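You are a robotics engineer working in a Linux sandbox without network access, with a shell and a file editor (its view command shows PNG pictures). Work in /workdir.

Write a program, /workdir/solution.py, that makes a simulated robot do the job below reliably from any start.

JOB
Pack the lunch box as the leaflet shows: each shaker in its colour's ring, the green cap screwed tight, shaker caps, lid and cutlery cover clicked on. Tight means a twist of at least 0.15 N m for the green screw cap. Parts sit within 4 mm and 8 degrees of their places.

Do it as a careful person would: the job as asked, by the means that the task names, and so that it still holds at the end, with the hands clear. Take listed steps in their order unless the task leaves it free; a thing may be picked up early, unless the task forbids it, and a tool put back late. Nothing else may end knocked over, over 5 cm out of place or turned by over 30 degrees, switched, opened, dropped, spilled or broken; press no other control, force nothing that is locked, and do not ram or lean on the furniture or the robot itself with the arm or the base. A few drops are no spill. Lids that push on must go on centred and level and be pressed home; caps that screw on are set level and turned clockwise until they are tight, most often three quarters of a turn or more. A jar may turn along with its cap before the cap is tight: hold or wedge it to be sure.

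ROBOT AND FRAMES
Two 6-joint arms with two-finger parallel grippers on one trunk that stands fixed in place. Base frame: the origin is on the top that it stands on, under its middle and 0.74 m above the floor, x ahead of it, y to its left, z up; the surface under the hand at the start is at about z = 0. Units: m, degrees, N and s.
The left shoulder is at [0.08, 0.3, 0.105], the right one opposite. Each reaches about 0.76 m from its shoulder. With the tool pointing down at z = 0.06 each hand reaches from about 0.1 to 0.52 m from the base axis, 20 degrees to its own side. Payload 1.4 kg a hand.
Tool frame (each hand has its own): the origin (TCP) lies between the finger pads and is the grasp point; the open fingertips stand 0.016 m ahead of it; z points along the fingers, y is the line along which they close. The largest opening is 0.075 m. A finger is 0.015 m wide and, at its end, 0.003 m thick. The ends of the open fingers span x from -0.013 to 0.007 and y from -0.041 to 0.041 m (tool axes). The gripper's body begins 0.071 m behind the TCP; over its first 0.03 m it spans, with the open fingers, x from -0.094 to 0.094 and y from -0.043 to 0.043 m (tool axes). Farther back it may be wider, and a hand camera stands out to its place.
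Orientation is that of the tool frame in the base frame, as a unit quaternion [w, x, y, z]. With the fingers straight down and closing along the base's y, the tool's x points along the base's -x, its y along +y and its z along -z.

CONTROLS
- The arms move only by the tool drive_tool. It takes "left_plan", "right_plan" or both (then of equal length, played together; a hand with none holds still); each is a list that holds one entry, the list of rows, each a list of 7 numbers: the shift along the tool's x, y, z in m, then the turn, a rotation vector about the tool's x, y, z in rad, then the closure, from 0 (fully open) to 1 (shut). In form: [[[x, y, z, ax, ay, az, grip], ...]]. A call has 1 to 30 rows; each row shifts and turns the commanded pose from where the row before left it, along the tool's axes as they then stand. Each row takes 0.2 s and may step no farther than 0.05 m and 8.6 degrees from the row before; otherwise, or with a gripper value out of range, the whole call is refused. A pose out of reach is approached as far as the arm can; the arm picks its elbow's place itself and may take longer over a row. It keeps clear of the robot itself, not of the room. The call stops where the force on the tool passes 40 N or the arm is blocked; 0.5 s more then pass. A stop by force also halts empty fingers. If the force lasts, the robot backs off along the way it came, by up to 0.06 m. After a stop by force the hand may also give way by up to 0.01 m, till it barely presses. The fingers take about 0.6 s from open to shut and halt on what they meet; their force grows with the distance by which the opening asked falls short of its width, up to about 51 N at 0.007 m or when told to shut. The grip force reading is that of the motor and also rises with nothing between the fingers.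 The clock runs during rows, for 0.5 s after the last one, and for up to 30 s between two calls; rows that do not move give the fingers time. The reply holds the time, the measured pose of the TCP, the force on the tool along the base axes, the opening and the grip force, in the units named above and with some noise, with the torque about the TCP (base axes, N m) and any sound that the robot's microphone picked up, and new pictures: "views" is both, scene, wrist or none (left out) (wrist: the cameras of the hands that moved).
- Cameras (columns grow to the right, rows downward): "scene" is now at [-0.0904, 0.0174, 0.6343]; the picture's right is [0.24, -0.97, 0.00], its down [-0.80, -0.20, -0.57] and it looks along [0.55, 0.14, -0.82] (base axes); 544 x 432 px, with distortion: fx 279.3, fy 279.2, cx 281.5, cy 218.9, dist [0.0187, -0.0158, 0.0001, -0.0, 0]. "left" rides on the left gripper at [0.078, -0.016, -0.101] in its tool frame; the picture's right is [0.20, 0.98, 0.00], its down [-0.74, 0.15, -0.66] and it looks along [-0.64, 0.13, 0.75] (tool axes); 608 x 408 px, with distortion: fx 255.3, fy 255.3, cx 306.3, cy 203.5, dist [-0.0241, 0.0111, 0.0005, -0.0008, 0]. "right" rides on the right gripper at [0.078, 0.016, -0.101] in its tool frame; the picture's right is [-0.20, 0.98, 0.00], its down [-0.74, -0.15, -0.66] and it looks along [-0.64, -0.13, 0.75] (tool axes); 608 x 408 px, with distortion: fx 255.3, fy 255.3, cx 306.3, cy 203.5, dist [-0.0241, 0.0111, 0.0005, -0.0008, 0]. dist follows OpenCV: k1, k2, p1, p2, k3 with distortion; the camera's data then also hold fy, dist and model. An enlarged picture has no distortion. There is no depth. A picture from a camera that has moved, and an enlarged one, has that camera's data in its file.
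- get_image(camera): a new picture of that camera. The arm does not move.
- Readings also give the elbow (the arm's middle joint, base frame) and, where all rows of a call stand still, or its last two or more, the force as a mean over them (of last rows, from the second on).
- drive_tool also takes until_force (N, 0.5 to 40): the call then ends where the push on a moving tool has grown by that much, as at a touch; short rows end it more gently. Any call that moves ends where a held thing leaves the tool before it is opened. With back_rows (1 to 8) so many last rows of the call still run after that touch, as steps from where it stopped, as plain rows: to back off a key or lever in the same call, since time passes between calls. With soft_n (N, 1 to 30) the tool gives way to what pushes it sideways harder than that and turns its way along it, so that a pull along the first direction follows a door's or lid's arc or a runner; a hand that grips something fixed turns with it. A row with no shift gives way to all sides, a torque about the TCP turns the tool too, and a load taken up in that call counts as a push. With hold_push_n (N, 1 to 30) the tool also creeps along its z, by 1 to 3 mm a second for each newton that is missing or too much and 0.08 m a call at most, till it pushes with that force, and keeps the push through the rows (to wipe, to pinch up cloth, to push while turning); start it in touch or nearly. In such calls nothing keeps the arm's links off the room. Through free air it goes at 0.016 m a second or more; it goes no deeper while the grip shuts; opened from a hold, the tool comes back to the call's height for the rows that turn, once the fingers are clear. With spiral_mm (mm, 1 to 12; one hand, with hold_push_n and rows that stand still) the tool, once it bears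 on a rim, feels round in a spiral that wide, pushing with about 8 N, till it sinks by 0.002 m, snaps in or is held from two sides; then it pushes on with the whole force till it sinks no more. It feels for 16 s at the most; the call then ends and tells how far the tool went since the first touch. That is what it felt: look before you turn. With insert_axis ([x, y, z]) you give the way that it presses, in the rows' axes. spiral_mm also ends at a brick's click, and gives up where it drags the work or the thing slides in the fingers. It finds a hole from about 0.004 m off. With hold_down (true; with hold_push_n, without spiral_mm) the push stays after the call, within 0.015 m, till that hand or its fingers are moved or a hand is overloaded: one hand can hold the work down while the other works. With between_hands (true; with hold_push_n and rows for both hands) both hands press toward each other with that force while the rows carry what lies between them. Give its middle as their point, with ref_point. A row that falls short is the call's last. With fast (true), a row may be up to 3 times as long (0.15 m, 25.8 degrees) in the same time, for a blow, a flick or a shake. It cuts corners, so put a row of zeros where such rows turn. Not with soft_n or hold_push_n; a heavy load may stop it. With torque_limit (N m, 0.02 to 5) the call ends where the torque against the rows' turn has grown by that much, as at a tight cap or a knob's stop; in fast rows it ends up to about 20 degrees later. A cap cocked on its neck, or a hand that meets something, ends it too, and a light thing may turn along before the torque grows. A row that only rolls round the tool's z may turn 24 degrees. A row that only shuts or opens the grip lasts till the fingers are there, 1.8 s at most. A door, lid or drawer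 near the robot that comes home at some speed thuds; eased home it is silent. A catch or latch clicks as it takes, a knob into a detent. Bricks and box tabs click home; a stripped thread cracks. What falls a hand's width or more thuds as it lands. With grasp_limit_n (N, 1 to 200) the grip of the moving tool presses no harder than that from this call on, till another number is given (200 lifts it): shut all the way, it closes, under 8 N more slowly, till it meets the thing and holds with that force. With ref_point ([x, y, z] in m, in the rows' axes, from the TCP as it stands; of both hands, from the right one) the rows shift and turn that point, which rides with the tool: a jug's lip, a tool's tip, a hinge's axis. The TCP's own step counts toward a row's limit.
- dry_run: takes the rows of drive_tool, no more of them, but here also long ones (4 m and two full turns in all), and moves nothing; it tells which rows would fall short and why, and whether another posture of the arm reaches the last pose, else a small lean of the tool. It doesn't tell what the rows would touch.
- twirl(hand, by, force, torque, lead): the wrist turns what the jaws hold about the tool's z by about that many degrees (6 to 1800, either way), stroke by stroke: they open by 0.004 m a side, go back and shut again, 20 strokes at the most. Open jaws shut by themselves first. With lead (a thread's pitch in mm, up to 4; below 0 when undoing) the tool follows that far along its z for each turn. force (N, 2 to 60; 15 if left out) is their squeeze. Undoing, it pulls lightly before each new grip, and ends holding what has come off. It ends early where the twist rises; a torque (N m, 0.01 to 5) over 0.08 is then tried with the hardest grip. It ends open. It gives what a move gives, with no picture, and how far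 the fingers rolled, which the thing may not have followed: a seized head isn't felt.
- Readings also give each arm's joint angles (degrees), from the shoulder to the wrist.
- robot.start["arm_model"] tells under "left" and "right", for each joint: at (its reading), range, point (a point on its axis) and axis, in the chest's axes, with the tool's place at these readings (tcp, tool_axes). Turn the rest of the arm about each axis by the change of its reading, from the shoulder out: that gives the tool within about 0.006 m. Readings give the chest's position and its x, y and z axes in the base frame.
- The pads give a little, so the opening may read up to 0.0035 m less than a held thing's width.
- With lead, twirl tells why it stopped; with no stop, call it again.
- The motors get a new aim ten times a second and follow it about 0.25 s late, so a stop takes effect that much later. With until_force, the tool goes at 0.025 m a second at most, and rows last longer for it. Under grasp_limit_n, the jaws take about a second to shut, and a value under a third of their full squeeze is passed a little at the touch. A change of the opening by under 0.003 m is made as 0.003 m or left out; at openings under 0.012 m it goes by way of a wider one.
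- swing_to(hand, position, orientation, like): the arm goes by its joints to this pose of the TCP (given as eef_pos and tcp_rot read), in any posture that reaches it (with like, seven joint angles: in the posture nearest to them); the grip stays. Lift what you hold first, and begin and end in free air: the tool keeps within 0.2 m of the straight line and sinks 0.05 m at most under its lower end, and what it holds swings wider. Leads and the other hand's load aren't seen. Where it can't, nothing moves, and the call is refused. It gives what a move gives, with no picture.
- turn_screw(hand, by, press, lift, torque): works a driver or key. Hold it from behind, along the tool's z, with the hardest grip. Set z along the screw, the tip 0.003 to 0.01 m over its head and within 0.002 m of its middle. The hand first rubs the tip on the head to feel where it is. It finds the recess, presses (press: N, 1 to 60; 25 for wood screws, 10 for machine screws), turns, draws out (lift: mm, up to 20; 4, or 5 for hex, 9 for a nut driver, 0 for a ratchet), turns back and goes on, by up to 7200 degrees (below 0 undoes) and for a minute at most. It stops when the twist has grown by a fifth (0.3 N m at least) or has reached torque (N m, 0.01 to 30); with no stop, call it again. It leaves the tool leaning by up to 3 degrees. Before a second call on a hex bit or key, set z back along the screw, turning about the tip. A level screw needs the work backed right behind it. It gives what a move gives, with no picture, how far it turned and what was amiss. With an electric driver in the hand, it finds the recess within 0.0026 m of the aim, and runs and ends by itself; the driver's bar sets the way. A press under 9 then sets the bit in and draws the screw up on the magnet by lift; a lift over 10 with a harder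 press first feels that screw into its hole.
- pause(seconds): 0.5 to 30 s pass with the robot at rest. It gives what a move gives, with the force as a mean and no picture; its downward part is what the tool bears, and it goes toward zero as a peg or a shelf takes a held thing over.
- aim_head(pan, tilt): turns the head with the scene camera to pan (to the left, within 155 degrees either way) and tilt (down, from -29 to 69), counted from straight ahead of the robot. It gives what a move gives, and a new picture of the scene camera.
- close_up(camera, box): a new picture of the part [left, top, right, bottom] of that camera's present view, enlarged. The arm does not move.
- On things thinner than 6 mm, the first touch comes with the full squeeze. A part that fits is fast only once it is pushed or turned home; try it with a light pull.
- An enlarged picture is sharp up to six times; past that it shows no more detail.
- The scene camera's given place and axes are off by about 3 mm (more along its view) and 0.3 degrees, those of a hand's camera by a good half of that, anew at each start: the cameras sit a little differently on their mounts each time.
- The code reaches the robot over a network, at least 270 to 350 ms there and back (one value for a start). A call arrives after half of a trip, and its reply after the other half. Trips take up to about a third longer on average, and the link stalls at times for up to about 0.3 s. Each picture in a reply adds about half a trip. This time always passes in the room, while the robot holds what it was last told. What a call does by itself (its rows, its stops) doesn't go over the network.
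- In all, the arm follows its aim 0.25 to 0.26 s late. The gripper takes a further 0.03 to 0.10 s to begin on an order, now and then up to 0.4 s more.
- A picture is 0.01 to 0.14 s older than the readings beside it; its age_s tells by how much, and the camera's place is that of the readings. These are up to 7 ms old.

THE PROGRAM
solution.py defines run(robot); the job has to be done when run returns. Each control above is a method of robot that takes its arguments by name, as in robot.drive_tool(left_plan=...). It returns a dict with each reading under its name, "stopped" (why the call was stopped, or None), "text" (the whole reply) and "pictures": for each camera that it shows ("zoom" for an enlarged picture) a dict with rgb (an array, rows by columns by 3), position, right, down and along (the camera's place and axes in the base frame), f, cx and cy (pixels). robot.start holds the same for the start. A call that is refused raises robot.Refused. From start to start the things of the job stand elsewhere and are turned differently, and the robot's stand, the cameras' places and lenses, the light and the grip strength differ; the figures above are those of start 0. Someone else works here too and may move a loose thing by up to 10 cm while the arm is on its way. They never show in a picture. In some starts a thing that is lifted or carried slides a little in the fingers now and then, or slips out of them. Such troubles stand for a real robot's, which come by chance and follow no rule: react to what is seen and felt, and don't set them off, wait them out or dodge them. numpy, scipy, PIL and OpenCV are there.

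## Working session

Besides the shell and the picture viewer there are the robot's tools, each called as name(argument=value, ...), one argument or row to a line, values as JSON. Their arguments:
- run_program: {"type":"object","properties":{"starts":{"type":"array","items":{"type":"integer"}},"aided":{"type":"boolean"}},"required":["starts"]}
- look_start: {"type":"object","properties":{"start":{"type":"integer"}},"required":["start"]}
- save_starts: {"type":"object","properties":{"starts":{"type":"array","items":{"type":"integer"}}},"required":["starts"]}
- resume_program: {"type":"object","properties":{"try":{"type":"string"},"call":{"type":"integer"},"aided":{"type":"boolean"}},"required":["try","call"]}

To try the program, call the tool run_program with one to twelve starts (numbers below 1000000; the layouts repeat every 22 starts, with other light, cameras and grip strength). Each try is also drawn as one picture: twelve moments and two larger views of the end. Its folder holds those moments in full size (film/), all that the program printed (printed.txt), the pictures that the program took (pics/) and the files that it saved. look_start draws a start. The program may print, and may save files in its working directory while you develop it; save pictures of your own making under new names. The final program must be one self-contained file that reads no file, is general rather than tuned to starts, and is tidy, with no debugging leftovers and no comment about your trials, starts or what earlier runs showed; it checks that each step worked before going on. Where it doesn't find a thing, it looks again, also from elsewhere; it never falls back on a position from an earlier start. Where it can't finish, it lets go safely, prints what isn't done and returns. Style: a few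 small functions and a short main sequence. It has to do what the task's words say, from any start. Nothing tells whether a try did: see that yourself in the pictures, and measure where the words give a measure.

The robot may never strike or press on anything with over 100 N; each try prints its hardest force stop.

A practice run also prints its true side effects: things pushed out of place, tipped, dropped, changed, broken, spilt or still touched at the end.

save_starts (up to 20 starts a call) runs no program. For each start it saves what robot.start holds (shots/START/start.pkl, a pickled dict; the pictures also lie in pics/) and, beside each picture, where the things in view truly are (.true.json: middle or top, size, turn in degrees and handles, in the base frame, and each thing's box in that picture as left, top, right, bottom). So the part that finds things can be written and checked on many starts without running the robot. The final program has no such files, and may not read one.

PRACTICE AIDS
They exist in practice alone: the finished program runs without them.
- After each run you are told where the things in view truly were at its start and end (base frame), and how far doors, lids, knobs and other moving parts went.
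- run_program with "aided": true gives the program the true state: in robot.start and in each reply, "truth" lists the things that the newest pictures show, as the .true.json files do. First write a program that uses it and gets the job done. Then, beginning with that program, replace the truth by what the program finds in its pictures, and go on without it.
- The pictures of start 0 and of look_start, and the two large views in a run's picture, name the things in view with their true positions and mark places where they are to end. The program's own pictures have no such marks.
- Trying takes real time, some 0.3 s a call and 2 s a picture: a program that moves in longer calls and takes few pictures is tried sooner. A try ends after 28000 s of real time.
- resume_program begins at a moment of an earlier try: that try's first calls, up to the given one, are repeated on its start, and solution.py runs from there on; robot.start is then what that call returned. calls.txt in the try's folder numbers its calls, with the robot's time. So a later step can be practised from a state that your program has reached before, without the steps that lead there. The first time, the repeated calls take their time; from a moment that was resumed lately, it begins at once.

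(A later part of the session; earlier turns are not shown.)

```bash
cd /workdir/src; cat a_geometry.py c_parts.py e_kin.py f_search.py
```

```text
"""Packs the lunch box as its leaflet shows. Lengths are in mm, angles in degrees; a pose is a 4 x 4 matrix."""
from collections import namedtuple
from contextlib import suppress
from copy import copy
from functools import cached_property, lru_cache
from itertools import product

import cv2
import numpy as np
from numpy.linalg import inv, norm
from scipy.optimize import least_squares
from scipy.spatial import ConvexHull
from scipy.spatial.distance import cdist
from scipy.spatial.transform import Rotation

cv2.setNumThreads(1)


# ---------------------------------------------------------------- poses

def pose(shift=(0, 0, 0), turn=(0, 0, 0)):
    """The pose with this shift and this rotation vector."""
    result = np.eye(4)
    result[:3, :3] = cv2.Rodrigues(np.radians(np.asarray(turn, float)))[0]
    result[:3, 3] = shift
    return result


def shift(x=0.0, y=0.0, z=0.0):
    return pose((x, y, z))


def turn(x=0.0, y=0.0, z=0.0):
    return pose(turn=(x, y, z))


def twist(of):
    """The shift and the rotation vector of a pose, as six numbers."""
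    return np.r_[of[:3, 3], Rotation.from_matrix(of[:3, :3]).as_rotvec(degrees=True)]


def carried(by, points):
    return np.asarray(points, float) @ by[:3, :3].T + by[:3, 3]


def apart(first, second):
    """How far two poses lie from each other, seen from above."""
    return norm(first[:2, 3] - second[:2, 3])


def heading(vector):
    return np.degrees(np.arctan2(vector[1], vector[0]))


def wrapped(angle, period=360.0):
    return (angle + period / 2) % period - period / 2


def lean(of):
    """The angle between a pose's z axis and the upright."""
    return np.degrees(np.arccos(np.clip(of[2, 2], -1, 1)))


def level(of, z=None):
    """The upright pose at the same place and with the same heading."""
    return pose((of[0, 3], of[1, 3], of[2, 3] if z is None else z), (0, 0, heading(of[:, 0])))
# ---------------------------------------------------------------- parts

# For each colour: its tint less that of the table's wood, and how much that varies.
COLOURS = {
    'wood': ((0, 0, 0), (0.45, 0.04, 0.06)),
    'teal': ((-0.5, -0.85, 0.27), (0.6, 0.22, 0.08)),
    'white': ((0.25, -0.12, 0.21), (0.3, 0.04, 0.05)),
    'black': ((-1.3, -0.08, 0.17), (0.3, 0.1, 0.1)),
    'steel': ((-0.27, -0.11, 0.18), (0.2, 0.04, 0.05)),
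    'green': ((-0.33, -0.55, -0.65), (0.4, 0.12, 0.2)),
    'orange': ((-0.29, 0.43, -0.58), (0.4, 0.08, 0.2)),
    'tomato': ((-0.33, 0.18, -1.2), (0.4, 0.06, 0.3)),
    'blue': ((-0.15, -0.62, 0.65), (0.4, 0.14, 0.12)),
    'yellow': ((-0.1, 0.02, -0.39), (0.3, 0.1, 0.11)),
    'amber': ((-0.69, 0.1, -0.6), (0.3, 0.05, 0.18)),
    'slate': ((-0.23, -0.21, 0.47), (0.35, 0.06, 0.06)),
    'walnut': ((-1.0, 0.18, -0.15), (0.3, 0.06, 0.08)),
    'oak': ((-0.4, 0.06, -0.12), (0.3, 0.05, 0.08)),
    'robot': ((-1.2, -0.1, 0.2), (0.4, 0.1, 0.1)),
}
LIGHT = 5  # A grip under so many newtons is one for soft food.


class Kind:
    """A kind of thing, with its origin under its middle and x along its length.

    It looks the same after a turn by `period` (0: round). The first `telling` solids are those to search for, in
    steps of `step`, at the height `foot`; a find needs that `merit`. Each of the `holds` is a heading, a place along
    and across it, and the width there; the fingers cover the heights `pads` and close with `force`."""

    def __init__(self, solids, period, step, telling=1, merit=0.45, foot=0, holds=(), pads=(0, 0), force=50):
        self.solids, self.period, self.step, self.merit, self.foot = solids, period, step, merit, foot
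        self.holds, self.pads, self.force, self.soft = holds, pads, force, force < LIGHT
        self.rims = [(solid.colour, *solid.rim(32 // telling)) for solid in solids[:telling]]
        self.hem = np.concatenate([np.c_[places, spans[:, k]] for _, places, _, spans in self.rims for k in (0, 1)])
        self.points = np.concatenate([solid.points for solid in solids])
        self.radius, (self.half, _, self.height) = norm(self.points[:, :2], axis=1).max(), self.points.max(0)
        self.thin, self.small = np.ptp(self.points[:, 1]) < 5, self.radius < 55
        self.toppled = shift(z=self.half) @ turn(y=90) @ shift(z=-self.height / 2)

    @cached_property
    def on_side(self):
        """The kind of thing that this one is when it has toppled."""
        return Kind([Solid(solid.colour, carried(self.toppled, solid.points)) for solid in self.solids], 360, 3, len(self.solids))


def ring(colour, bore, x):
    """A ring on the box's floor, with its lead-in."""
    return [Solid(colour, drum(bore + 3, FLOOR, 11.1, x, ROW), drum(bore, FLOOR, 11.1, x, ROW)),
            Solid(colour, drum(bore + 3, 11.1, 13.3, x, ROW), lathe([(bore, 11.1), (bore + 2.8, 13.3)], x, ROW))]


def slot(angle, wall):
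    """The two ribs on a wall of the box that take a divider."""
    profile = ((2, FLOOR), (5, FLOOR), (2, 35.5), (5, 39.5), (4.2, 39.5))
    return [Solid('teal', carried(turn(z=angle), [(x, side * y, z) for x in (wall - 5, wall) for y, z in profile])) for side in (-1, 1)]


def shaker(colour):
    solids = [Solid(colour, drum(10, 0, 35.5)), Solid('steel', lathe([(8.1, 35.5), (8.1, 40.5), (7, 42.7)]))]
    return Kind(solids, 0, 2.5, 2, holds=[(0, 0, 0, 20)], pads=(19, 35), force=25)


def shaker_cap(colour):
    return Kind([Solid(colour, lathe([(11.9, 0), (11.9, 11.2), (7, 12)]))], 0, 2.5, merit=0.57, holds=[(0, 0, 0, 23.8)], pads=(1.5, 11))


def cutlery(colour, head):
    solids = [Solid(colour, rounded(93, 10.2, 0, 8, 2.8, -21)), Solid(colour, head)]
    return Kind(solids, 360, 3, 2, merit=0.52, foot=12, holds=[(0, -5, 0, 10), (180, 5, 0, 10)], pads=(2, 8), force=25)


def divider(length, notch, place):
    """It is held toward one end, so that the hand's camera sees that end."""
    solids = [Solid('white', np.r_[block(length, 3, 2, 34), block(length - 4, 3, 0, 36)], block(4, 3, notch, notch + 18))]
    return Kind(solids, 180, 5, foot=6, holds=[(0, place, 0, 3)], pads=(18, 36))


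FLOOR, ROW = 3.6, 35.75
POT_X, SALT_X, PEPPER_X, SEATS_X = 28.6, 66.6, 95.3, (88.7, 22.9, 55.8)
BOX = Kind([Solid('teal', block(226, 146, 0, 42), block(220, 140, FLOOR, 42)),
            *ring('white', 10.75, SALT_X), *ring('black', 10.75, PEPPER_X), *ring('teal', 20.75, POT_X),
            *slot(0, 110), *slot(90, 70), *slot(180, 110), *slot(270, 70),
            *(Solid('teal', drum(11, FLOOR, 5.5, x, -ROW), drum(8, FLOOR, 5.5, x, -ROW)) for x in SEATS_X)], 360, 9,
           holds=[(angle, 25, across, 3) for angle, across in ((0, 71.5), (0, -71.5), (180, 71.5), (180, -71.5))], pads=(26, 42))
LID = Kind([Solid('teal', block(233.5, 153.5, 0, 25)),
            Solid('teal', np.r_[block(149.5, 55.5, 25, 35.8), block(145.3, 51.3, 38, 38)], block(144.5, 50.5, 25, 38)),
            Solid('teal', block(144.5, 2.6, 25, 34.3))], 180, 9, holds=[(0, 0, 0, 55.5)], pads=(27, 38))
COVER = Kind([Solid('white', block(157, 62.6, 0, 9)), Solid('white', block(48.5, 11.4, 9, 20))], 180, 5,
             holds=[(0, 0, 0, 12), (90, 0, 0, 50)], pads=(10.5, 20))
LONG_DIVIDER, SHORT_DIVIDER = divider(219, 18, -55), divider(139, 0, -24)
ICE_PACK = Kind([Solid('blue', rounded(92, 46, 0, 36, 5.7))], 180, 5, holds=[(0, 0, 0, 46)], pads=(19, 33), force=25)
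FRITTATA = Kind([Solid('yellow', rounded(42.6, 42.6, 0, 30, 2.7))], 90, 4, holds=[(0, 0, 0, 43)], pads=(13, 28), force=3)
TOMATO = Kind([Solid('tomato', globe(12.3) + (0, 0, 12))], 0, 2.5, holds=[(0, 0, 0, 24)], pads=(8.5, 18), force=3)
POT = Kind([Solid('amber', drum(20, 0, 34)), Solid('white', lathe([(17.2, 34), (17.2, 42.7), (16, 44)]), drum(14, 34, 44))],
           0, 2.5, 2, holds=[(0, 0, 0, 40)], pads=(18, 34), force=15)
SALT, PEPPER, WHITE_CAP, BLACK_CAP = shaker('white'), shaker('black'), shaker_cap('white'), shaker_cap('black')
GREEN_CAP = Kind([Solid('green', lathe([(21.2, 0), (21.2, 11.9), (18.5, 15.5)]))], 0, 3, holds=[(0, 0, 0, 43)], pads=(1.5, 12))
SPOON = cutlery('green', lathe([(6, 0.2), (10, 8)]) * (2.24, 1, 1) + (46, 0, 0))
FORK = cutlery('orange', np.r_[block(31.5, 20, 2.5, 5.5, 51.75), block(1, 9, 2.5, 5.5, 25.5)])

LEAFLET = Kind([Solid('teal', carried(turn(y=30), block(0.6, 94.5, 13, 75, -0.3, -150))),
                Solid('white', [(x, y, z) for x, z in ((0, 0), (151, 262), (186, 0)) for y in (-213, 213)])], 360, 8)
BOARD = Kind([Solid('walnut', block(240, 226, 0, 10)), Solid('yellow', block(214, 200, 10, 40))], 180, 9, merit=0.2)
TRAY = Kind([Solid('slate', block(146, 62, 0, 6))], 180, 6)
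DISH = Kind([Solid('white', block(163, 46, 0, 6))], 180, 5)
RACK = Kind([Solid('oak', block(100, 15, 0, 19, 0, y)) for y in (-31, -13, 13, 31)], 180, 5)
REST = Kind([Solid('oak', block(10, 86, 0, 12, x)) for x in (-42, 42)], 180, 5)
RACKED = Kind([Solid('white', block(219, 3, 6, 42, 0, 22)), Solid('white', block(139, 3, 6, 42, 0, -22)), *RACK.solids], 360, 5, 2)

THINGS = {'leaflet': LEAFLET, 'box': BOX, 'lid': LID, 'cover': COVER, 'rack': RACK, 'long divider': LONG_DIVIDER,
          'short divider': SHORT_DIVIDER, 'board': BOARD, 'tray': TRAY, 'dish': DISH, 'ice pack': ICE_PACK,
          'pot': POT, 'frittata 1': FRITTATA, 'frittata 2': FRITTATA, 'tomato 1': TOMATO, 'tomato 2': TOMATO,
          'tomato 3': TOMATO, 'salt shaker': SALT, 'pepper shaker': PEPPER, 'green cap': GREEN_CAP, 'white cap': WHITE_CAP,
          'black cap': BLACK_CAP, 'spoon': SPOON, 'fork': FORK, 'rest': REST}
# ---------------------------------------------------------------- kinematics

SIDE = {'left': 1, 'right': -1}
LOWEST = np.array([-148, -88, 20, -88, 2, -118])
HIGHEST = np.array([173, 118, 175, 88, 178, 118])
DOWN, HEAD = turn(y=180), (-160, 0, 640, 1)
UPPER_ARM, FOREARM, WRIST_DROP, TOOL = 264.0, (245.0, 60.0), 74.0, (44.0, 0.0, 166.3)


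def foot(hand):
    """Where an arm's first axis stands, at the height of the shoulder."""
    return np.array([60.0, 300.0 * SIDE[hand], 105.0])


def links(hand, joints):
    """The poses of shoulder, elbow, wrist, hand and tool."""
    side = SIDE[hand]
    shoulder = pose(foot(hand), (0, 0, -side * joints[0])) @ pose((20, 0, 0), (0, joints[1], 0))
    elbow = shoulder @ pose((0, 0, UPPER_ARM), (0, joints[2] - 90, 0))
    wrist = elbow @ pose((FOREARM[0], 0, FOREARM[1]), (0, joints[3] - 90, 0))
    palm = wrist @ pose((0, 0, -WRIST_DROP), (side * (joints[4] - 90), 0, 0)) @ turn(z=side * joints[5]) @ DOWN
    return shoulder, elbow, wrist, palm, palm @ pose(TOOL)


def tool_at(hand, joints):
    return links(hand, joints)[-1]


def joints_for(hand, tool):
    """The joint angles for a tool pose; beyond the arm's length the elbow comes out below its range."""
    side = SIDE[hand]
    palm = carried(tool, np.negative(TOOL)) - foot(hand)
    yaw = heading(palm)
    axes = turn(z=-yaw) @ tool @ DOWN
    pitch, sway, roll = heading(axes[2::-2, 2]), -np.degrees(np.arcsin(axes[1, 2])), heading(axes[1, 1::-1])
    out = norm(palm[:2]) - 20 + WRIST_DROP * np.sin(np.radians(pitch))
    up = palm[2] + WRIST_DROP * np.cos(np.radians(pitch))
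    upper, fore, span = UPPER_ARM, norm(FOREARM), np.hypot(out, up)
    shoulder = np.degrees(np.arctan2(out, up) - np.arccos(np.clip((upper ** 2 + span ** 2 - fore ** 2) / (2 * upper * span), -1, 1)))
    elbow = np.degrees(np.arccos(np.clip((span ** 2 - upper ** 2 - fore ** 2) / (2 * upper * fore), -1, 1))) + heading(FOREARM)
    elbow -= max(span - upper - fore, 0)
    return np.array([-side * yaw, shoulder, elbow, pitch + 180 - shoulder - elbow, 90 + side * sway, side * roll])


def burden(joints):
    """The torque of the arm's own weight at each joint, in N m."""
    upper, fore, pitch = np.radians(np.cumsum(joints[1:4]) - (0, 90, 180))
    wrist = -1.6 * np.sin(pitch)
    elbow = wrist + 4.9 * np.cos(fore) + 1.45 * np.sin(fore)
    return np.array([0, elbow + 8.1 * np.sin(upper), elbow, wrist, 0.63 * np.cos(np.radians(joints[4])) * np.cos(pitch), 0])


# What the robot's own guard keeps the left arm from: rods, each with its two ends and how much thinner it is than a foot.
RODS = np.array([*(rod for y in (-300, 300) for rod in ((60, y, 0, 60, y, 119, 0), (60, y - 68, 38, 60, y + 68, 38, 14))),
                 (19, 0, 40, -163, 0, 480, 33), (4, 0, 30, 4, 0, 31, 10), (60, -300, 105, 48, -254, 360, 10)])


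def crowding(joints, opening):
    """How much room either arm has in a posture, before the guard keeps it from the stand or from the other arm."""
    _, _, wrist, _, tool = links('left', joints)
    balls = [(x, side * y, z) for x, y, z in ((-4, opening / 2, 5), (1, opening / 2 + 18, -60), (-69, 45, -65)) for side in (-1, 1)]
    ways = np.r_[carried(tool, [*balls, (90, -21, -103)]), carried(wrist, [(22, 10, -26)])][:, None] - RODS[:, :3]
    rods = RODS[:, 3:6] - RODS[:, :3]
    ways -= rods * np.clip((ways * rods).sum(2) / (rods * rods).sum(1), 0, 1)[..., None]
    return ((norm(ways, axis=2) + RODS[:, 6]).min(1) - (79, 79, 80, 80, 93, 93, 79, 133)).min()


def finger(side):
    """A finger's cross-sections from tip to root, its inner face at y = 0."""
    return [block(7 - back, thick, z, z, (7 + back) / 2, side * thick / 2)[::2]
            for z, back, thick in ((16, -5, 2.5), (-16, -37, 7.5), (-54, -75, 24), (-72, -96, 24))]


FINGERS = {side: [Solid('robot', np.vstack(finger(side)[:2])), Solid('robot', np.vstack(finger(side)[1:]))] for side in (-1, 1)}
FINGERTIPS = [Solid('black', [(x, side * (37.7 + y), z) for z, back, thick in ((15.5, -3, 2), (13, -6.6, 3), (-16, -30, 7.5))
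                              for x in (6.3, back) for y in (0, thick)]) for side in (-1, 1)]
PAD = np.array([(x, 0, z) for z in np.arange(15.5, -12, -1) for x in np.arange(6, max(z - 19, -13), -1)])
PALM = [Solid('robot', block(106, 92, -95, -70, -43)), Solid('robot', drum(30, -200, -95, -44))]
LIMBS = [[Solid('robot', block(80, 80, -40, 304))], [Solid('robot', block(325, 76, -38, 98, 122))],
         [Solid('robot', block(130, 80, -105, 35, 30))]]
STAND = [*(Solid('robot', points) for y in (-300, 300) for points in (drum(42, 0, 140, 60, y), block(72, 202, 0, 6, 60, y))),
         Solid('robot', drum(55, 0, 20)), Solid('robot', np.r_[drum(28, 0, 1), drum(28, 480, 481, -125)])]


def hand_bodies(tool, opening):
    return [(PALM, tool)] + [(FINGERS[side], tool @ shift(y=side * opening / 2)) for side in (-1, 1)]


def hand_points(hand, opening):
    """Points all over a hand, and how far to keep things from each."""
    points = []
    for z in (16, 11, 5, -1, -8, -16, -28, -40, -54):
        back, thick = z - 21, np.interp(z, (-54, -16, 16), (24, 7.5, 2.5))
        for x in np.linspace(7, back, 2 + int((7 - back) / (6.5 if z > -20 else 14))):
            points += [(x, side * (opening / 2 + thick), z, max(-z / 12, 0)) for side in (-1, 1)]
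    points += [(x, y * max(40, opening / 2 + 20), -72, 12) for x in (-90, -44, 3) for y in (-1, 0, 1)]
    points = np.array([*points, (89, -16 * SIDE[hand], -116, 26), (40, -8 * SIDE[hand], -122, 14), (-44, 0, -130, 38),
                       (-44, 0, -185, 45), (-44, 0, -240, 50)])
    return points[:, :3], points[:, 3]
# ---------------------------------------------------------------- finding things

def within_reach(points):
    return (np.hypot(points[:, 0] - 60, abs(points[:, 1]) - 300) < 780) & (points[:, 0] > -130)


def vacant(bodies, points):
    """Which points lie outside the hulls of all these bodies."""
    return np.all([(carried(inv(at), points) @ solid.planes[0][:, :3].T + solid.planes[0][:, 3]).max(-1) > 4
                   for solids, at in [*bodies, (STAND, np.eye(4))] for solid in solids], 0)


def rim_match(view, kind, places, z, gap, stride=1):
    """For places (x, y, heading): how well the picture has the kind's colours a gap inside its outline and not outside."""
    angle = np.radians(places[:, 2])
    spin, middle = np.complex64(np.exp(1j * angle))[:, None], np.complex64(places[:, :2] @ (1, 1j))[:, None]
    pixel = np.hypot(abs(middle - complex(*view.eye[:2])), view.eye[2]) / view.focal[0]
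    gap, steps = np.float32(np.maximum(gap, np.minimum(3.5 * pixel, 6))), []
    for colour, points, normals, spans in kind.rims:
        points, normals = (np.complex64(part[::stride] @ (1, 1j)) * spin for part in (points, normals))
        points += middle
        far_side = ((points - complex(*view.eye[:2])) * normals.conj()).real > 0
        heights = np.where(far_side, *np.float32(z + spans[::stride, ::-1].T))
        probes = (points + way * normals for way in (-gap, gap))
        inner, outer = (view.shows(colour, cv2.merge([probe.real, probe.imag, heights])) for probe in probes)
        steps.append(np.where(np.minimum(inner, outer) < 0, 0.2, inner * (1 - 0.9 * outer)))
    return np.hstack(steps).mean(1)


def candidates(view, kind, z, around, radius, count, taken):
    """The best few places of a kind in one picture, each as its match and its pose."""
    stride = max(1, int(0.6 * kind.step * view.focal[0] / norm(view.eye - np.r_[around[:2], 0])))
    coloured = cv2.dilate(view.likeness(kind.rims[0][0])[::stride, ::stride], np.ones((5, 5))) > 50
    spots = view.at_height(np.argwhere(coloured)[:, ::-1] * stride, z + kind.rims[0][3].mean())
    spots[:, :2] = (spots[:, :2] / kind.step).round() * kind.step
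    near = (norm(spots[:, :2] - around[:2], axis=1) < radius + kind.radius) & within_reach(spots)
    spots = np.unique(spots[near].round(2), axis=0)
    spots = spots[~view.hidden(spots)]
    if not len(spots):
        return []
    middle = kind.rims[0][1].mean(0)
    headings = np.arange(0, max(kind.period, 1), np.degrees(1.4 * kind.step / norm(kind.rims[0][1] - middle, axis=1).max()))
    offsets = np.array([np.r_[-turn(z=angle)[:2, :2] @ middle, angle] for angle in headings])
    places = (spots[:, None] * (1, 1, 0) + offsets).reshape(-1, 3)
    for stride, kept in ((4, 1500), (1, 300)):
        batches = np.array_split(places, len(places) // 20000 + 1)
        match = np.concatenate([rim_match(view, kind, batch, z, kind.step, stride) for batch in batches])
        if stride == 1:
            match *= vacant(taken, places * (1, 1, 0) + (0, 0, z + 6))
        best = np.argsort(-match)[:kept]
        places, match = places[best], match[best]
    found = []
    for value, (x, y, angle) in zip(match, places):
        if value > 0.25 and len(found) < count and all(norm(at[:2, 3] - (x, y)) > 5 * kind.step for _, at in found):
            found.append((value, pose((x, y, z), (0, 0, angle))))
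    return found


def search(views, kind, z, around, radius, taken=()):
    """The likely poses of a kind of thing at a height, near a point and outside some bodies. Each comes with its merit
    and the view that shows it; the best is the first."""
    rough = [(value, at, view) for view in views for value, at in candidates(view, kind, z, around, radius, 4, taken)]
    tried, fitted = [], []
    for _, at, view in sorted(rough, key=lambda item: -item[0]):
        if len(tried) == 12 or sum(apart(at, other) < 4 * kind.step for other in tried) > 3:
            continue
        tried.append(at)
        for guess in (at, at @ turn(z=180)) if kind.period == 360 else (at,):
            loose = (2 * kind.step, 2 * kind.step, 0, 0, 0, 6 if kind.period else 0)
            fit = Fit([view], kind.solids, guess, loose, 2 * kind.step, most=250)
            place = np.r_[fit.pose[:2, 3], heading(fit.pose[:, 0])]
            match = rim_match(view, kind, place[None], z, 1 + 0.4 * kind.step)[0]
            if norm(place[:2] - around[:2]) < radius and vacant(taken, carried(fit.pose, 0.6 * kind.hem + (0, 0, 6))).all():
                fitted.append((np.sqrt(match * fit.score), fit.pose, view))
    return sorted(fitted, key=lambda item: -item[0])
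```

```bash
cd /workdir/src; cat g_arm.py h_scene.py i_route.py
```

```text
# ---------------------------------------------------------------- arms

LAG = np.array([0.45, 0.55, 0.7, 0.8, 0.8, 0.68])
STIFFNESS = np.radians([80, 80, 80, 10, 10, 10])
ROW_UNITS = np.repeat([0.001, np.pi / 180], 3)
WIDEST, SINK = 75.0, (0, 0, -10)
# An arm's errors: shift of its foot, offsets of its joints, give of its big and small joints, pose of its tool.
USUAL_ERRORS = np.r_[np.zeros(9), 0.07, 0.5, np.zeros(6)]
ERROR_SPREAD = np.r_[8, 8, 8, 1, 1, 1, 2.5, 2.5, 2.5, 0.04, 0.2, 1.2, 1.2, 1.2, 0.2, 0.2, 0.2]


class Trouble(Exception):
    """A step did not work."""


def joint_errors(errors, joints):
    return errors[3:9] + np.repeat(errors[9:11], 3) * burden(joints)


def true_tool(hand, errors, joints):
    return pose(errors[:3]) @ tool_at(hand, joints + joint_errors(errors, joints)) @ pose(errors[11:14], errors[14:])


class Arm:
    """One arm. `joints` are as read, `goal` is where they were last sent, and `pose` is where the tool truly is."""

    def __init__(self, robot, hand):
        self.robot, self.hand = robot, hand
        self.errors, self.lag = USUAL_ERRORS.copy(), {way: LAG.copy() for way in (-1, 1)}
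        self.aim, self.sent, self.sense, self.sag = None, None, np.zeros(6), np.zeros(6)
        self.closure, self.squeeze, self.push, self.snapped, self.refused = 0.0, 200, 0, False, []
        self.read(robot.start)
        self.goal = self.joints
        self.frame = View(robot.start['pictures'][hand])
        self.mount = self.stated_mount = inv(tool_at(hand, self.joints)) @ self.frame.pose

    def read(self, reply):
        rotation = Rotation.from_quat(np.roll(reply[self.hand + '_tcp_rot'], -1)).as_rotvec(degrees=True)
        self.joints = joints_for(self.hand, pose(1000 * np.array(reply[self.hand + '_eef_pos']), rotation))
        self.opening, self.torque = 1000 * reply[self.hand + '_opening'], reply[self.hand + '_moment'][2]
        self.clench = reply[self.hand + '_grasp_force']
        self.load = reply.get(self.hand + '_mean force', reply[self.hand + '_contact_force'])[2]
        self.snapped |= 'snap' in reply.get('text', '')

    @property
    def pose(self):
        return self.tool(self.joints)

    @property
    def gape(self):
        """How wide the fingers are open, or are about to be."""
        return max(self.opening, (1 - self.closure) * WIDEST)

    def tool(self, joints):
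        return true_tool(self.hand, self.errors, joints)

    def camera(self, joints, errors):
        return true_tool(self.hand, errors, joints) @ self.mount

    def solve(self, tool):
        """The joint readings at which the tool truly has this pose."""
        joints = joints_for(self.hand, pose(-self.errors[:3]) @ tool @ pose(-self.errors[11:14], -self.errors[14:]))
        return joints - joint_errors(self.errors, joints - self.errors[3:9])

    def bodies(self):
        limbs = links(self.hand, self.joints + joint_errors(self.errors, self.joints))
        return hand_bodies(self.pose, self.opening) + [(solids, pose(self.errors[:3]) @ at) for solids, at in zip(LIMBS, limbs)]

    def regain(self):
        """Makes the commanded pose known again. It drifts with time, and jumps when either arm is stopped."""
        self.sense, self.sag, self.push = np.zeros(6), np.zeros(6), 0
        for rise in (0, 8, 20):
            aim = np.clip(joints_for(self.hand, shift(z=rise) @ tool_at(self.hand, self.joints)), LOWEST, HIGHEST)
            tool = tool_at(self.hand, aim)
            tool[:3, 3] = tool[:3, 3].round(1)
            orientation = np.roll(Rotation.from_matrix(tool[:3, :3]).as_quat(), 1)
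            try:
                self.read(self.robot.swing_to(hand=self.hand, position=list(tool[:3, 3] / 1000), orientation=list(orientation)))
            except self.robot.Refused:
                continue
            self.aim, self.goal, self.sent = aim, aim, tool
            return
        self.aim, self.goal, self.sent = self.joints, self.joints, tool_at(self.hand, self.joints)

    def _rows(self, aim):
        """The fewest rows that take the command to these joint angles. The robot takes rows to four decimals."""
        aim = np.clip(aim, LOWEST - (0, 0, 1.5, 0, 0, 0), HIGHEST)
        for count in range(int(abs(aim - self.aim).max() / 12) + 1, 200):
            sent, rows = self.sent, []
            for joints in np.linspace(self.aim, aim, count + 1)[1:]:
                rows.append((twist(inv(sent) @ tool_at(self.hand, joints)) * ROW_UNITS).round(4))
                sent = sent @ pose(*np.split(rows[-1] / ROW_UNITS, 2))
            if (norm(np.reshape(rows / ROW_UNITS, (-1, 2, 3)), axis=2) < (45, 8.4)).all():
                break
        self.aim, self.sent = aim, sent
        return [[*row, self.closure] for row in rows]

    def command(self, aims):
        """Sends the command through these joint angles, and lets the arm come to rest unless it pushes.

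        When a light grip settles, the robot takes that for a loss and stops; then the move is taken up again."""
        rows = [row for aim in [*aims, *[aims[-1]] * (0 if self.push else 2)] for row in self._rows(aim)]
        for first in range(0, len(rows), 30):
            reply = self.robot.drive_tool(**{self.hand + '_plan': [rows[first:first + 30]]}, grasp_limit_n=self.squeeze)
            self.read(reply)
            if 'out of reach' in reply['text'] and 'at its end' not in reply['text']:
                self.refused.append(self.joints)
            if reply['stopped'] or 'out of reach' in reply['text']:
                meant = self.goal, self.sense, self.sag, self.push
                self.regain()
                if self.squeeze < LIGHT and self.clench > 0.7 and 'left the tool' in str(reply['stopped']):
                    self.goal, self.sense, self.sag, self.push = meant
                    return self.command(aims[norm(np.subtract(aims, self.joints), axis=1).argmin():])
                raise Trouble(f'the {self.hand} arm was stopped: {reply["stopped"] or "out of reach"}')

    def lead(self, joints, force):
        """How far the command has to lead the soft joints for the tool to push straight down."""
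        heights = np.array([tool_at(self.hand, joints + step)[2, 3] for step in np.r_[np.zeros((1, 6)), 0.01 * np.eye(6)]])
        return -force * np.degrees(heights[1:] - heights[0]) / 10 / STIFFNESS

    def follow(self, path):
        """Takes the joints along a path. The command leads each joint by what its friction holds it back."""
        if self.aim is None:
            self.regain()
        aims = []
        for joints in path:
            moved = joints - self.goal
            self.sense, self.goal = np.where(abs(moved) > 0.03, np.sign(moved), self.sense), joints
            lag = np.where(self.sense > 0, self.lag[1], self.lag[-1]) + (0, 0.055 * abs(burden(joints)[1]), 0, 0, 0, 0)
            aims.append(joints + self.sense * lag + self.sag + (self.push and self.lead(joints, self.push)))
        self.command(aims)

    def land(self, tool, within, path, onward):
        """Brings the tool to a pose, each joint the way that it will go on, and again while it is off. Learns friction."""
        joints, self.sag = self.solve(tool), np.zeros(6)
        sense = np.where(self.solve(shift(*onward) @ tool) - joints < -0.1, -1, 1)
        for _ in range(6):
            self.follow([*path, *(joints - sense * back for back in (1.5, 1.5, 0.9, 0.5, 0.2, 0))])
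            slight = np.clip(joints - self.joints, -0.3, 0.3)
            for way, lag in self.lag.items():
                self.lag[way] = np.clip(lag + 0.3 * (sense == way) * way * slight, LAG - 0.35, LAG + 0.35)
            if norm((self.pose - tool)[:3, 3] * (1, 1, 0.3)) < within:
                break
            path, self.sag = (), self.sag + 0.7 * np.clip(joints - self.joints - slight, -1.5, 1.5)

    def line(self, start, end, step):
        """The joint angles along a straight line between two poses of the tool."""
        way = twist(inv(start) @ end)
        shares = np.linspace(0, 1, int(max(norm(way[:3]), 1.5 * norm(way[3:])) / step) + 2)[1:]
        return [self.solve(start @ pose(share * way[:3], share * way[3:])) for share in shares]

    def slide(self, tool, step=8):
        self.follow(self.line(self.tool(self.goal), tool, step))

    def settle(self, tool, soft=False):
        """Lowers the tool onto a pose, by short stages that make up for the joints' lag, or till it meets something.
        Gives how far it is left above the pose."""
        start = self.tool(self.goal)[2, 3] - tool[2, 3]
        for up in [up for up in (20, 16, 12, 8, 4) if up < start - 1] + [0, 0, 0]:
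            turning_back = self.sense * (self.solve(shift(z=up) @ tool) - self.goal) < -0.03
            self.sag = self.sag * ~turning_back
            self.slide(shift(z=up) @ tool, 8 if up == 20 else 2)
            short = self.pose[2, 3] - tool[2, 3]
            if self.load > (3.5 if soft else 4.5) and short > up + 1 or not up and short < 0.7:
                break
            self.sag = self.sag + 0.7 * np.clip(self.goal - self.joints, -1, 1)
        note('    settle', up, round(self.load, 1), twist(inv(tool) @ self.pose)[:3].round(1))
        return short

    def feel(self):
        """Feels round for the hole that a held thing stands beside, and pushes it in."""
        rows = [[[0, 0, 0, 0, 0, 0, self.closure]] * 3]
        self.read(self.robot.drive_tool(**{self.hand + '_plan': rows}, grasp_limit_n=self.squeeze, hold_push_n=10,
                                        spiral_mm=5, insert_axis=list(-self.pose[2, :3])))
        self.regain()

    def press(self, force):
        self.push = force
        self.follow([self.goal])

    def relax(self):
        """Takes all load off what the tool touches."""
        self.sense, self.sag, self.push, self.goal = np.zeros(6), np.zeros(6), 0, self.joints
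        self.follow([self.goal])

    def grip(self, opening, force=200):
        """Moves the fingers. The jolt of that can make the robot stop; then they are told once more."""
        self.closure, self.squeeze = float(np.clip(1 - opening / WIDEST, 0, 1)), force
        try:
            self.command([self.aim])
        except Trouble:
            self.command([self.aim])

    def look(self, points=None):
        """A picture from the hand's camera: all of it, or enlarged to show some points."""
        if points is None:
            view = View(self.robot.get_image(camera=self.hand)['pictures'][self.hand])
        else:
            self.frame.pose = self.camera(self.joints, self.errors)
            view = View(self.robot.close_up(camera=self.hand, box=self.frame.crop(points))['pictures']['zoom'])
        self.joints = view.joints = joints_for(self.hand, view.pose @ inv(self.stated_mount))
        view.opening = self.opening
        return self.place(view)

    def place(self, view):
        """Gives a view of this arm its true pose, and the hand as a screen."""
        view.pose = self.camera(view.joints, self.errors)
        view.screens = hand_bodies(self.tool(view.joints), view.opening)
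        return view
# ---------------------------------------------------------------- the scene

SURE = 0.15  # A find is beyond doubt with so much more than its kind's merit.


class Part:
    """A thing in the room. It rides on its carrier, a part or an arm, if it has one.

    `doubt` is how far off its place may be. One that is `adrift` has been lost and may lie on anything; `ghosts` are
    the places where it was looked for in vain."""

    def __init__(self, name, kind):
        self.name, self.kind, self.carrier, self.offset = name, kind, None, shift(z=kind.foot)
        self.found, self.adrift, self.doubt, self.ghosts, self.pulls = False, False, 7.0, [], []
        self.period, self.hold, self.origin, self.lookout, self.failures = kind.period, None, None, None, []

    @property
    def root(self):
        return self.carrier.root if isinstance(self.carrier, Part) else self

    @property
    def known(self):
        return self.root.found

    @property
    def pose(self):
        return self.offset if self.carrier is None else self.carrier.pose @ self.offset

    @property
    def fallen(self):
        return lean(self.pose) > 60

    @property
    def footing(self):
        """The level pose under it."""
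        return level(self.pose, self.pose[2, 3] - self.kind.half * self.fallen)

    @property
    def steady(self):
        """Its pose to plan a grip for: level unless it clearly leans, with the same place for the fingers."""
        lift = shift(z=np.mean(self.kind.pads))
        return self.pose if lean(self.pose) > 6 else level(self.pose @ lift) @ inv(lift)

    @property
    def body(self):
        return self.kind.solids, self.pose

    @property
    def hem(self):
        return carried(self.pose, self.kind.hem)

    def put(self, at, carrier=None):
        self.found, self.carrier, self.offset = True, carrier, at if carrier is None else inv(carrier.pose) @ at

    def lose(self, z=None):
        self.put(level(self.footing, max(self.footing[2, 3], 0) if z is None else z))
        self.found, self.adrift, self.doubt = False, True, 7.0

    def like(self, at):
        """Of the poses that look the same as this one, the one nearest to the part's present heading."""
        off = heading(at[:, 0]) - heading(self.pose[:, 0])
        return at @ turn(z=(wrapped(off, self.period) if self.period else 0) - off)


class Scene:
    """The robot and what it knows of the things round it."""

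    def __init__(self, robot):
        self.robot = robot
        self.arms = [Arm(robot, hand) for hand in SIDE]
        self.parts = {name: Part(name, kind) for name, kind in THINGS.items()}
        self.done, self.borders = set(), None

    def __getitem__(self, name):
        return self.parts[name]

    @property
    def zone(self):
        """The middle and the radius of where the things of the job may lie, which is before their leaflet."""
        leaflet = self['leaflet']
        return (carried(leaflet.pose, (-200, 0, 0))[:2], 660) if leaflet.known else ((250, 0), 1000)

    def bodies(self, *but):
        return [part.body for part in self.parts.values() if part.known and part not in but]

    def loose(self):
        """The things of the job that lie by themselves."""
        return [part for part in self.parts.values() if part.kind.holds and part.carrier is None]

    def stake_out(self):
        """Takes the stretch of table that the things of the job lie on as the one to work in."""
        self.borders = ConvexHull(np.concatenate([part.hem[:, :2] for part in self.loose() if part.known])).equations

    def beyond(self, points):
        return (points[..., :2] @ self.borders[:, :2].T + self.borders[:, 2]).max(-1)


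def ground(scene, part, at):
    """The height of what a part would lie on at this place."""
    flat = [other.body for other in scene.parts.values() if other.known and other.kind in (TRAY, DISH, BOX, LID, COVER)]
    return max(100 - cast(flat, np.r_[at[:2, 3], 100], np.array([[0, 0, -1.0]]))[0][0], 0) if part.kind.small else at[2, 3]


def pick_out(scene, part, views, surer=0.0, around=(250, 0), radius=1000):
    """Where some pictures show a part lying, apart from other things that are known; None if they don't."""
    kind, best, found = part.kind, part.kind.merit + surer, None
    taken = [other.body for other in scene.parts.values() if other is not part and other.known
             and (other.kind.solids[0].colour == kind.solids[0].colour or other.kind in (LEAFLET, BOARD) or other.kind.small)]
    for shape in (kind, kind.on_side) if part.adrift and kind in (POT, SALT, PEPPER, FRITTATA) else (kind,):
        for merit, at, view in search(views, shape, part.footing[2, 3], np.array(around), radius, taken):
            sight = view.eye - at[:3, 3]
            at = shift(*sight * (ground(scene, part, at) - at[2, 3]) / sight[2]) @ at
            at = part.like(at) if shape is kind else at @ kind.toppled
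            merit -= 0.17 * any(apart(at, ghost) < 20 for ghost in part.ghosts)
            if merit > best:
                best, found = merit, at
    return found


def find(scene, parts, views, *zone):
    """Puts those of some parts that are missing where the pictures show them."""
    for part in parts:
        if not part.known and (at := pick_out(scene, part, views, *zone)) is not None:
            part.put(at)


def orient(scene, views):
    """Takes the empty box to lie end for end, if its white and black rings show clearly better that way."""
    def merit(at):
        fits = (Fit([view], BOX.solids[1:5], at, (3, 3, 0, 0, 0, 0), 4, [(BOX.solids[:1], at)], most=150) for view in views)
        return max(fit.score * min(fit.count / 50, 1) for fit in fits)

    box = scene['box']
    if box.known and not scene.done and merit(box.pose @ turn(z=180)) > max(merit(box.pose) + 0.3, 0.58):
        box.put(box.pose @ turn(z=180))


def head_view(scene, pan, crops):
    """Enlarged pictures from the head at this pan. `crops` gives their boxes for the whole picture."""
    whole = View(scene.robot.aim_head(pan=pan, tilt=58)['pictures']['scene'])
    views = [View(scene.robot.close_up(camera='scene', box=box)['pictures']['zoom']) for box in crops(whole)]
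    for view in views:
        view.screens = [body for arm in scene.arms for body in arm.bodies()]
    return views


def halves(view):
    boxes = (np.tile(view.centre, 2) + view.focal[0] * np.array([-0.35, y - 0.28, 0.35, y + 0.28]) for y in (-0.24, 0.24))
    return [[int(edge) for edge in box] for box in boxes]


def survey(scene, parts, postures):
    """Looks the table over from the head for these parts, with the arms out of the way in some postures.
    Gives the pictures."""
    views, leaflet = [], scene['leaflet']
    for posture in postures:
        for arm in scene.arms:
            stow(scene, arm, posture)
        views += [view for pan in (-70, -42, -14, 70, 42, 14) for view in head_view(scene, pan, halves)]
    arms = [view.screens for view in views]
    for part in parts:
        for view, screens in zip(views, arms):
            view.screens = screens + [leaflet.body] * leaflet.known
        if part.name == 'rack':
            for _, at, _ in search(views, RACKED, 0, np.zeros(2), 1200)[:1]:
                part.put(at)
                scene['long divider'].put(at @ shift(0, 22, 6))
                scene['short divider'].put(at @ shift(0, -22, 6))
        elif part.name == 'rest':
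            if scene['fork'].known:
                part.put(level(scene['fork'].pose, 0) @ shift(y=26.5))
        else:
            if part.adrift:
                find(scene, [part], views, SURE, part.pose[:2, 3], 150)
            find(scene, [part], views, *((SURE, *scene.zone) if part.kind.holds else ()))
    orient(scene, views)
    return views
# ---------------------------------------------------------------- ways for the arms

TUCKED = np.array([-75, -15, 75, 75, 90, 0.0])
PARKED = np.array([-145, 50, 30, 80, 90, 0.0])


def held_by(scene, arm):
    return next((part for part in scene.parts.values() if part.carrier is arm), None)


def other_arm(scene, arm):
    return scene.arms[1 - scene.arms.index(arm)]


def slack(joints):
    """How far joint angles are from the ends of their ranges. A nearly straight elbow adds little reach."""
    return min(*joints - LOWEST, *HIGHEST - joints, max(joints[2] - LOWEST[2], 0) ** 2 / 45)


def leeway(scene, arm, joints, opening):
    """How much room a posture has: before the robot's guard, as reckoned and as met with, between the wrist's motor
    and the leaflet, and between the load and the upper arm."""
    gaps = [crowding(joints, opening)] + [2 * abs(joints - refused).max() - 16 for refused in arm.refused]
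    (shoulder, _, wrist, _, tool), leaflet, held = links(arm.hand, joints), scene['leaflet'], held_by(scene, arm)
    if leaflet.known:
        gaps.append(LEAFLET.solids[1].distance(carried(inv(leaflet.pose) @ pose(arm.errors[:3]) @ wrist, (55, 0, -70))) - 58)
    if held and held.kind is not BOX:
        gaps.append(LIMBS[0][0].distance(carried(inv(shoulder) @ tool @ held.offset, held.kind.hem)).min() - 8)
    return min(gaps)


def ease(scene, arm, tool, opening):
    """How far a pose of the tool is from all limits of the arm, in about degrees."""
    joints = arm.solve(tool)
    spare = slack(joints)
    return spare if spare < 0 else min(spare, leeway(scene, arm, joints, opening) / 2 + 1.5)


def room(scene, tools, points, margins, *but):
    """For each of some poses: how far points that ride with it keep from everything but the parts named."""
    tools = np.array(tools)
    placed = points @ tools[:, :3, :3].transpose(0, 2, 1) + tools[:, None, :3, 3]
    return clearance(placed, margins, scene.bodies(*but) + [(STAND, np.eye(4))])


def outfit(scene, arm):
    """Points all over a hand and its load, and how far to keep things from each."""
    points, margins = hand_points(arm.hand, arm.gape)
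    held = held_by(scene, arm)
    load = carried(held.offset, held.kind.hem) if held else np.zeros((0, 3))
    return np.r_[points, load], np.r_[margins, np.zeros(len(load))]


def pinch(scene, arm, path):
    """By how much the hand and its load lack room along a path of joint angles: in all, and at the worst."""
    postures = np.concatenate([np.linspace(start, end, int(abs(end - start).max() / 3) + 2) for start, end in zip(path, path[1:])])
    tools = np.array([arm.tool(joints) for joints in postures])
    gaps = room(scene, tools, *outfit(scene, arm), held_by(scene, arm))
    gaps = np.minimum(gaps, [leeway(scene, arm, joints, arm.gape) + 15 for joints in postures])
    gone = np.r_[0, norm(np.diff(tools[:, :3, 3], axis=0), axis=1).cumsum()]
    needed = np.minimum(np.minimum(gaps[0] + 0.1 * gone, gaps[-1] + 0.1 * (gone[-1] - gone)), 18) - 2
    lack = np.maximum(needed - gaps, 0)
    return lack @ lack, lack.max()


def posture_for(arm, tool):
    """A posture for a pose on the way. A nearly straight elbow might flip through."""
    return np.clip(arm.solve(tool), LOWEST + (2, 2, 8, 2, 2, 2), HIGHEST - 2)


def raised(arm, joints, height, radius):
    """A posture like this one, with the tool at least so high and at most so far out."""
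    tool = arm.tool(joints)
    out = tool[:2, 3] - foot(arm.hand)[:2]
    return posture_for(arm, shift(*out * min(radius / norm(out) - 1, 0), max(height - tool[2, 3], 0)) @ tool)


def route(scene, arm, joints):
    """A clear path to a posture, without its end: up, over and down, and bent at random for as long as that helps."""
    ends, tried, chance = (arm.goal, joints), [], np.random.default_rng(0)
    hang, far = outfit(scene, arm)[0][:, 2].max(), apart(*map(arm.tool, ends)) > 100
    for height, radius in product((0, 60, 85, 115, 160, 210)[int(far):], (np.inf, 330)):
        first, last = ([raised(arm, end, height + hang, out) for out in (np.inf, radius)] for end in ends)
        vias = [*first, (first[1] + last[1]) / 2, *last[::-1]]
        tried.append((pinch(scene, arm, [ends[0], *vias, ends[1]]), vias))
        if tried[-1][0][0] == 0:
            return vias
    lack, vias = min(tried, key=lambda item: item[0])
    for which in chance.integers(len(vias), size=300):
        if lack[1] > 2:
            tool = arm.tool(vias[which])
            tool = pose(tool[:3, 3] + chance.normal(0, 18, 3), (0, 0, chance.normal(0, 15))) @ shift(*-tool[:3, 3]) @ tool
            bent = [*vias[:which], posture_for(arm, tool), *vias[which + 1:]]
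            lack, vias = min((lack, vias), (pinch(scene, arm, [ends[0], *bent, ends[1]]), bent), key=lambda item: item[0])
    if lack[1] > 12:
        raise Trouble(f'there is no clear way for the {arm.hand} arm')
    return vias


def stow(scene, arm, posture=TUCKED):
    """Takes an arm out of the way."""
    if abs(arm.goal - posture).max() > 5:
        near, far = (np.r_[max(joints[0], -130), TUCKED[1:]] for joints in (arm.goal, posture))
        arm.follow([*route(scene, arm, near), near, far, posture])
        arm.aim = None


def travel(scene, arm, tool, within=np.inf, onward=SINK):
    """Takes an arm's tool to a pose in free air, from which it is to go on in some direction."""
    stow(scene, other_arm(scene, arm))
    if arm.goal[0] < PARKED[0] + 5:
        stow(scene, arm)
    joints = arm.solve(tool)
    if slack(joints) < -1:
        raise Trouble(f'the {arm.hand} arm cannot reach that far')
    arm.land(tool, within, route(scene, arm, joints) if abs(joints - arm.goal).max() > 3 else (), onward)
```

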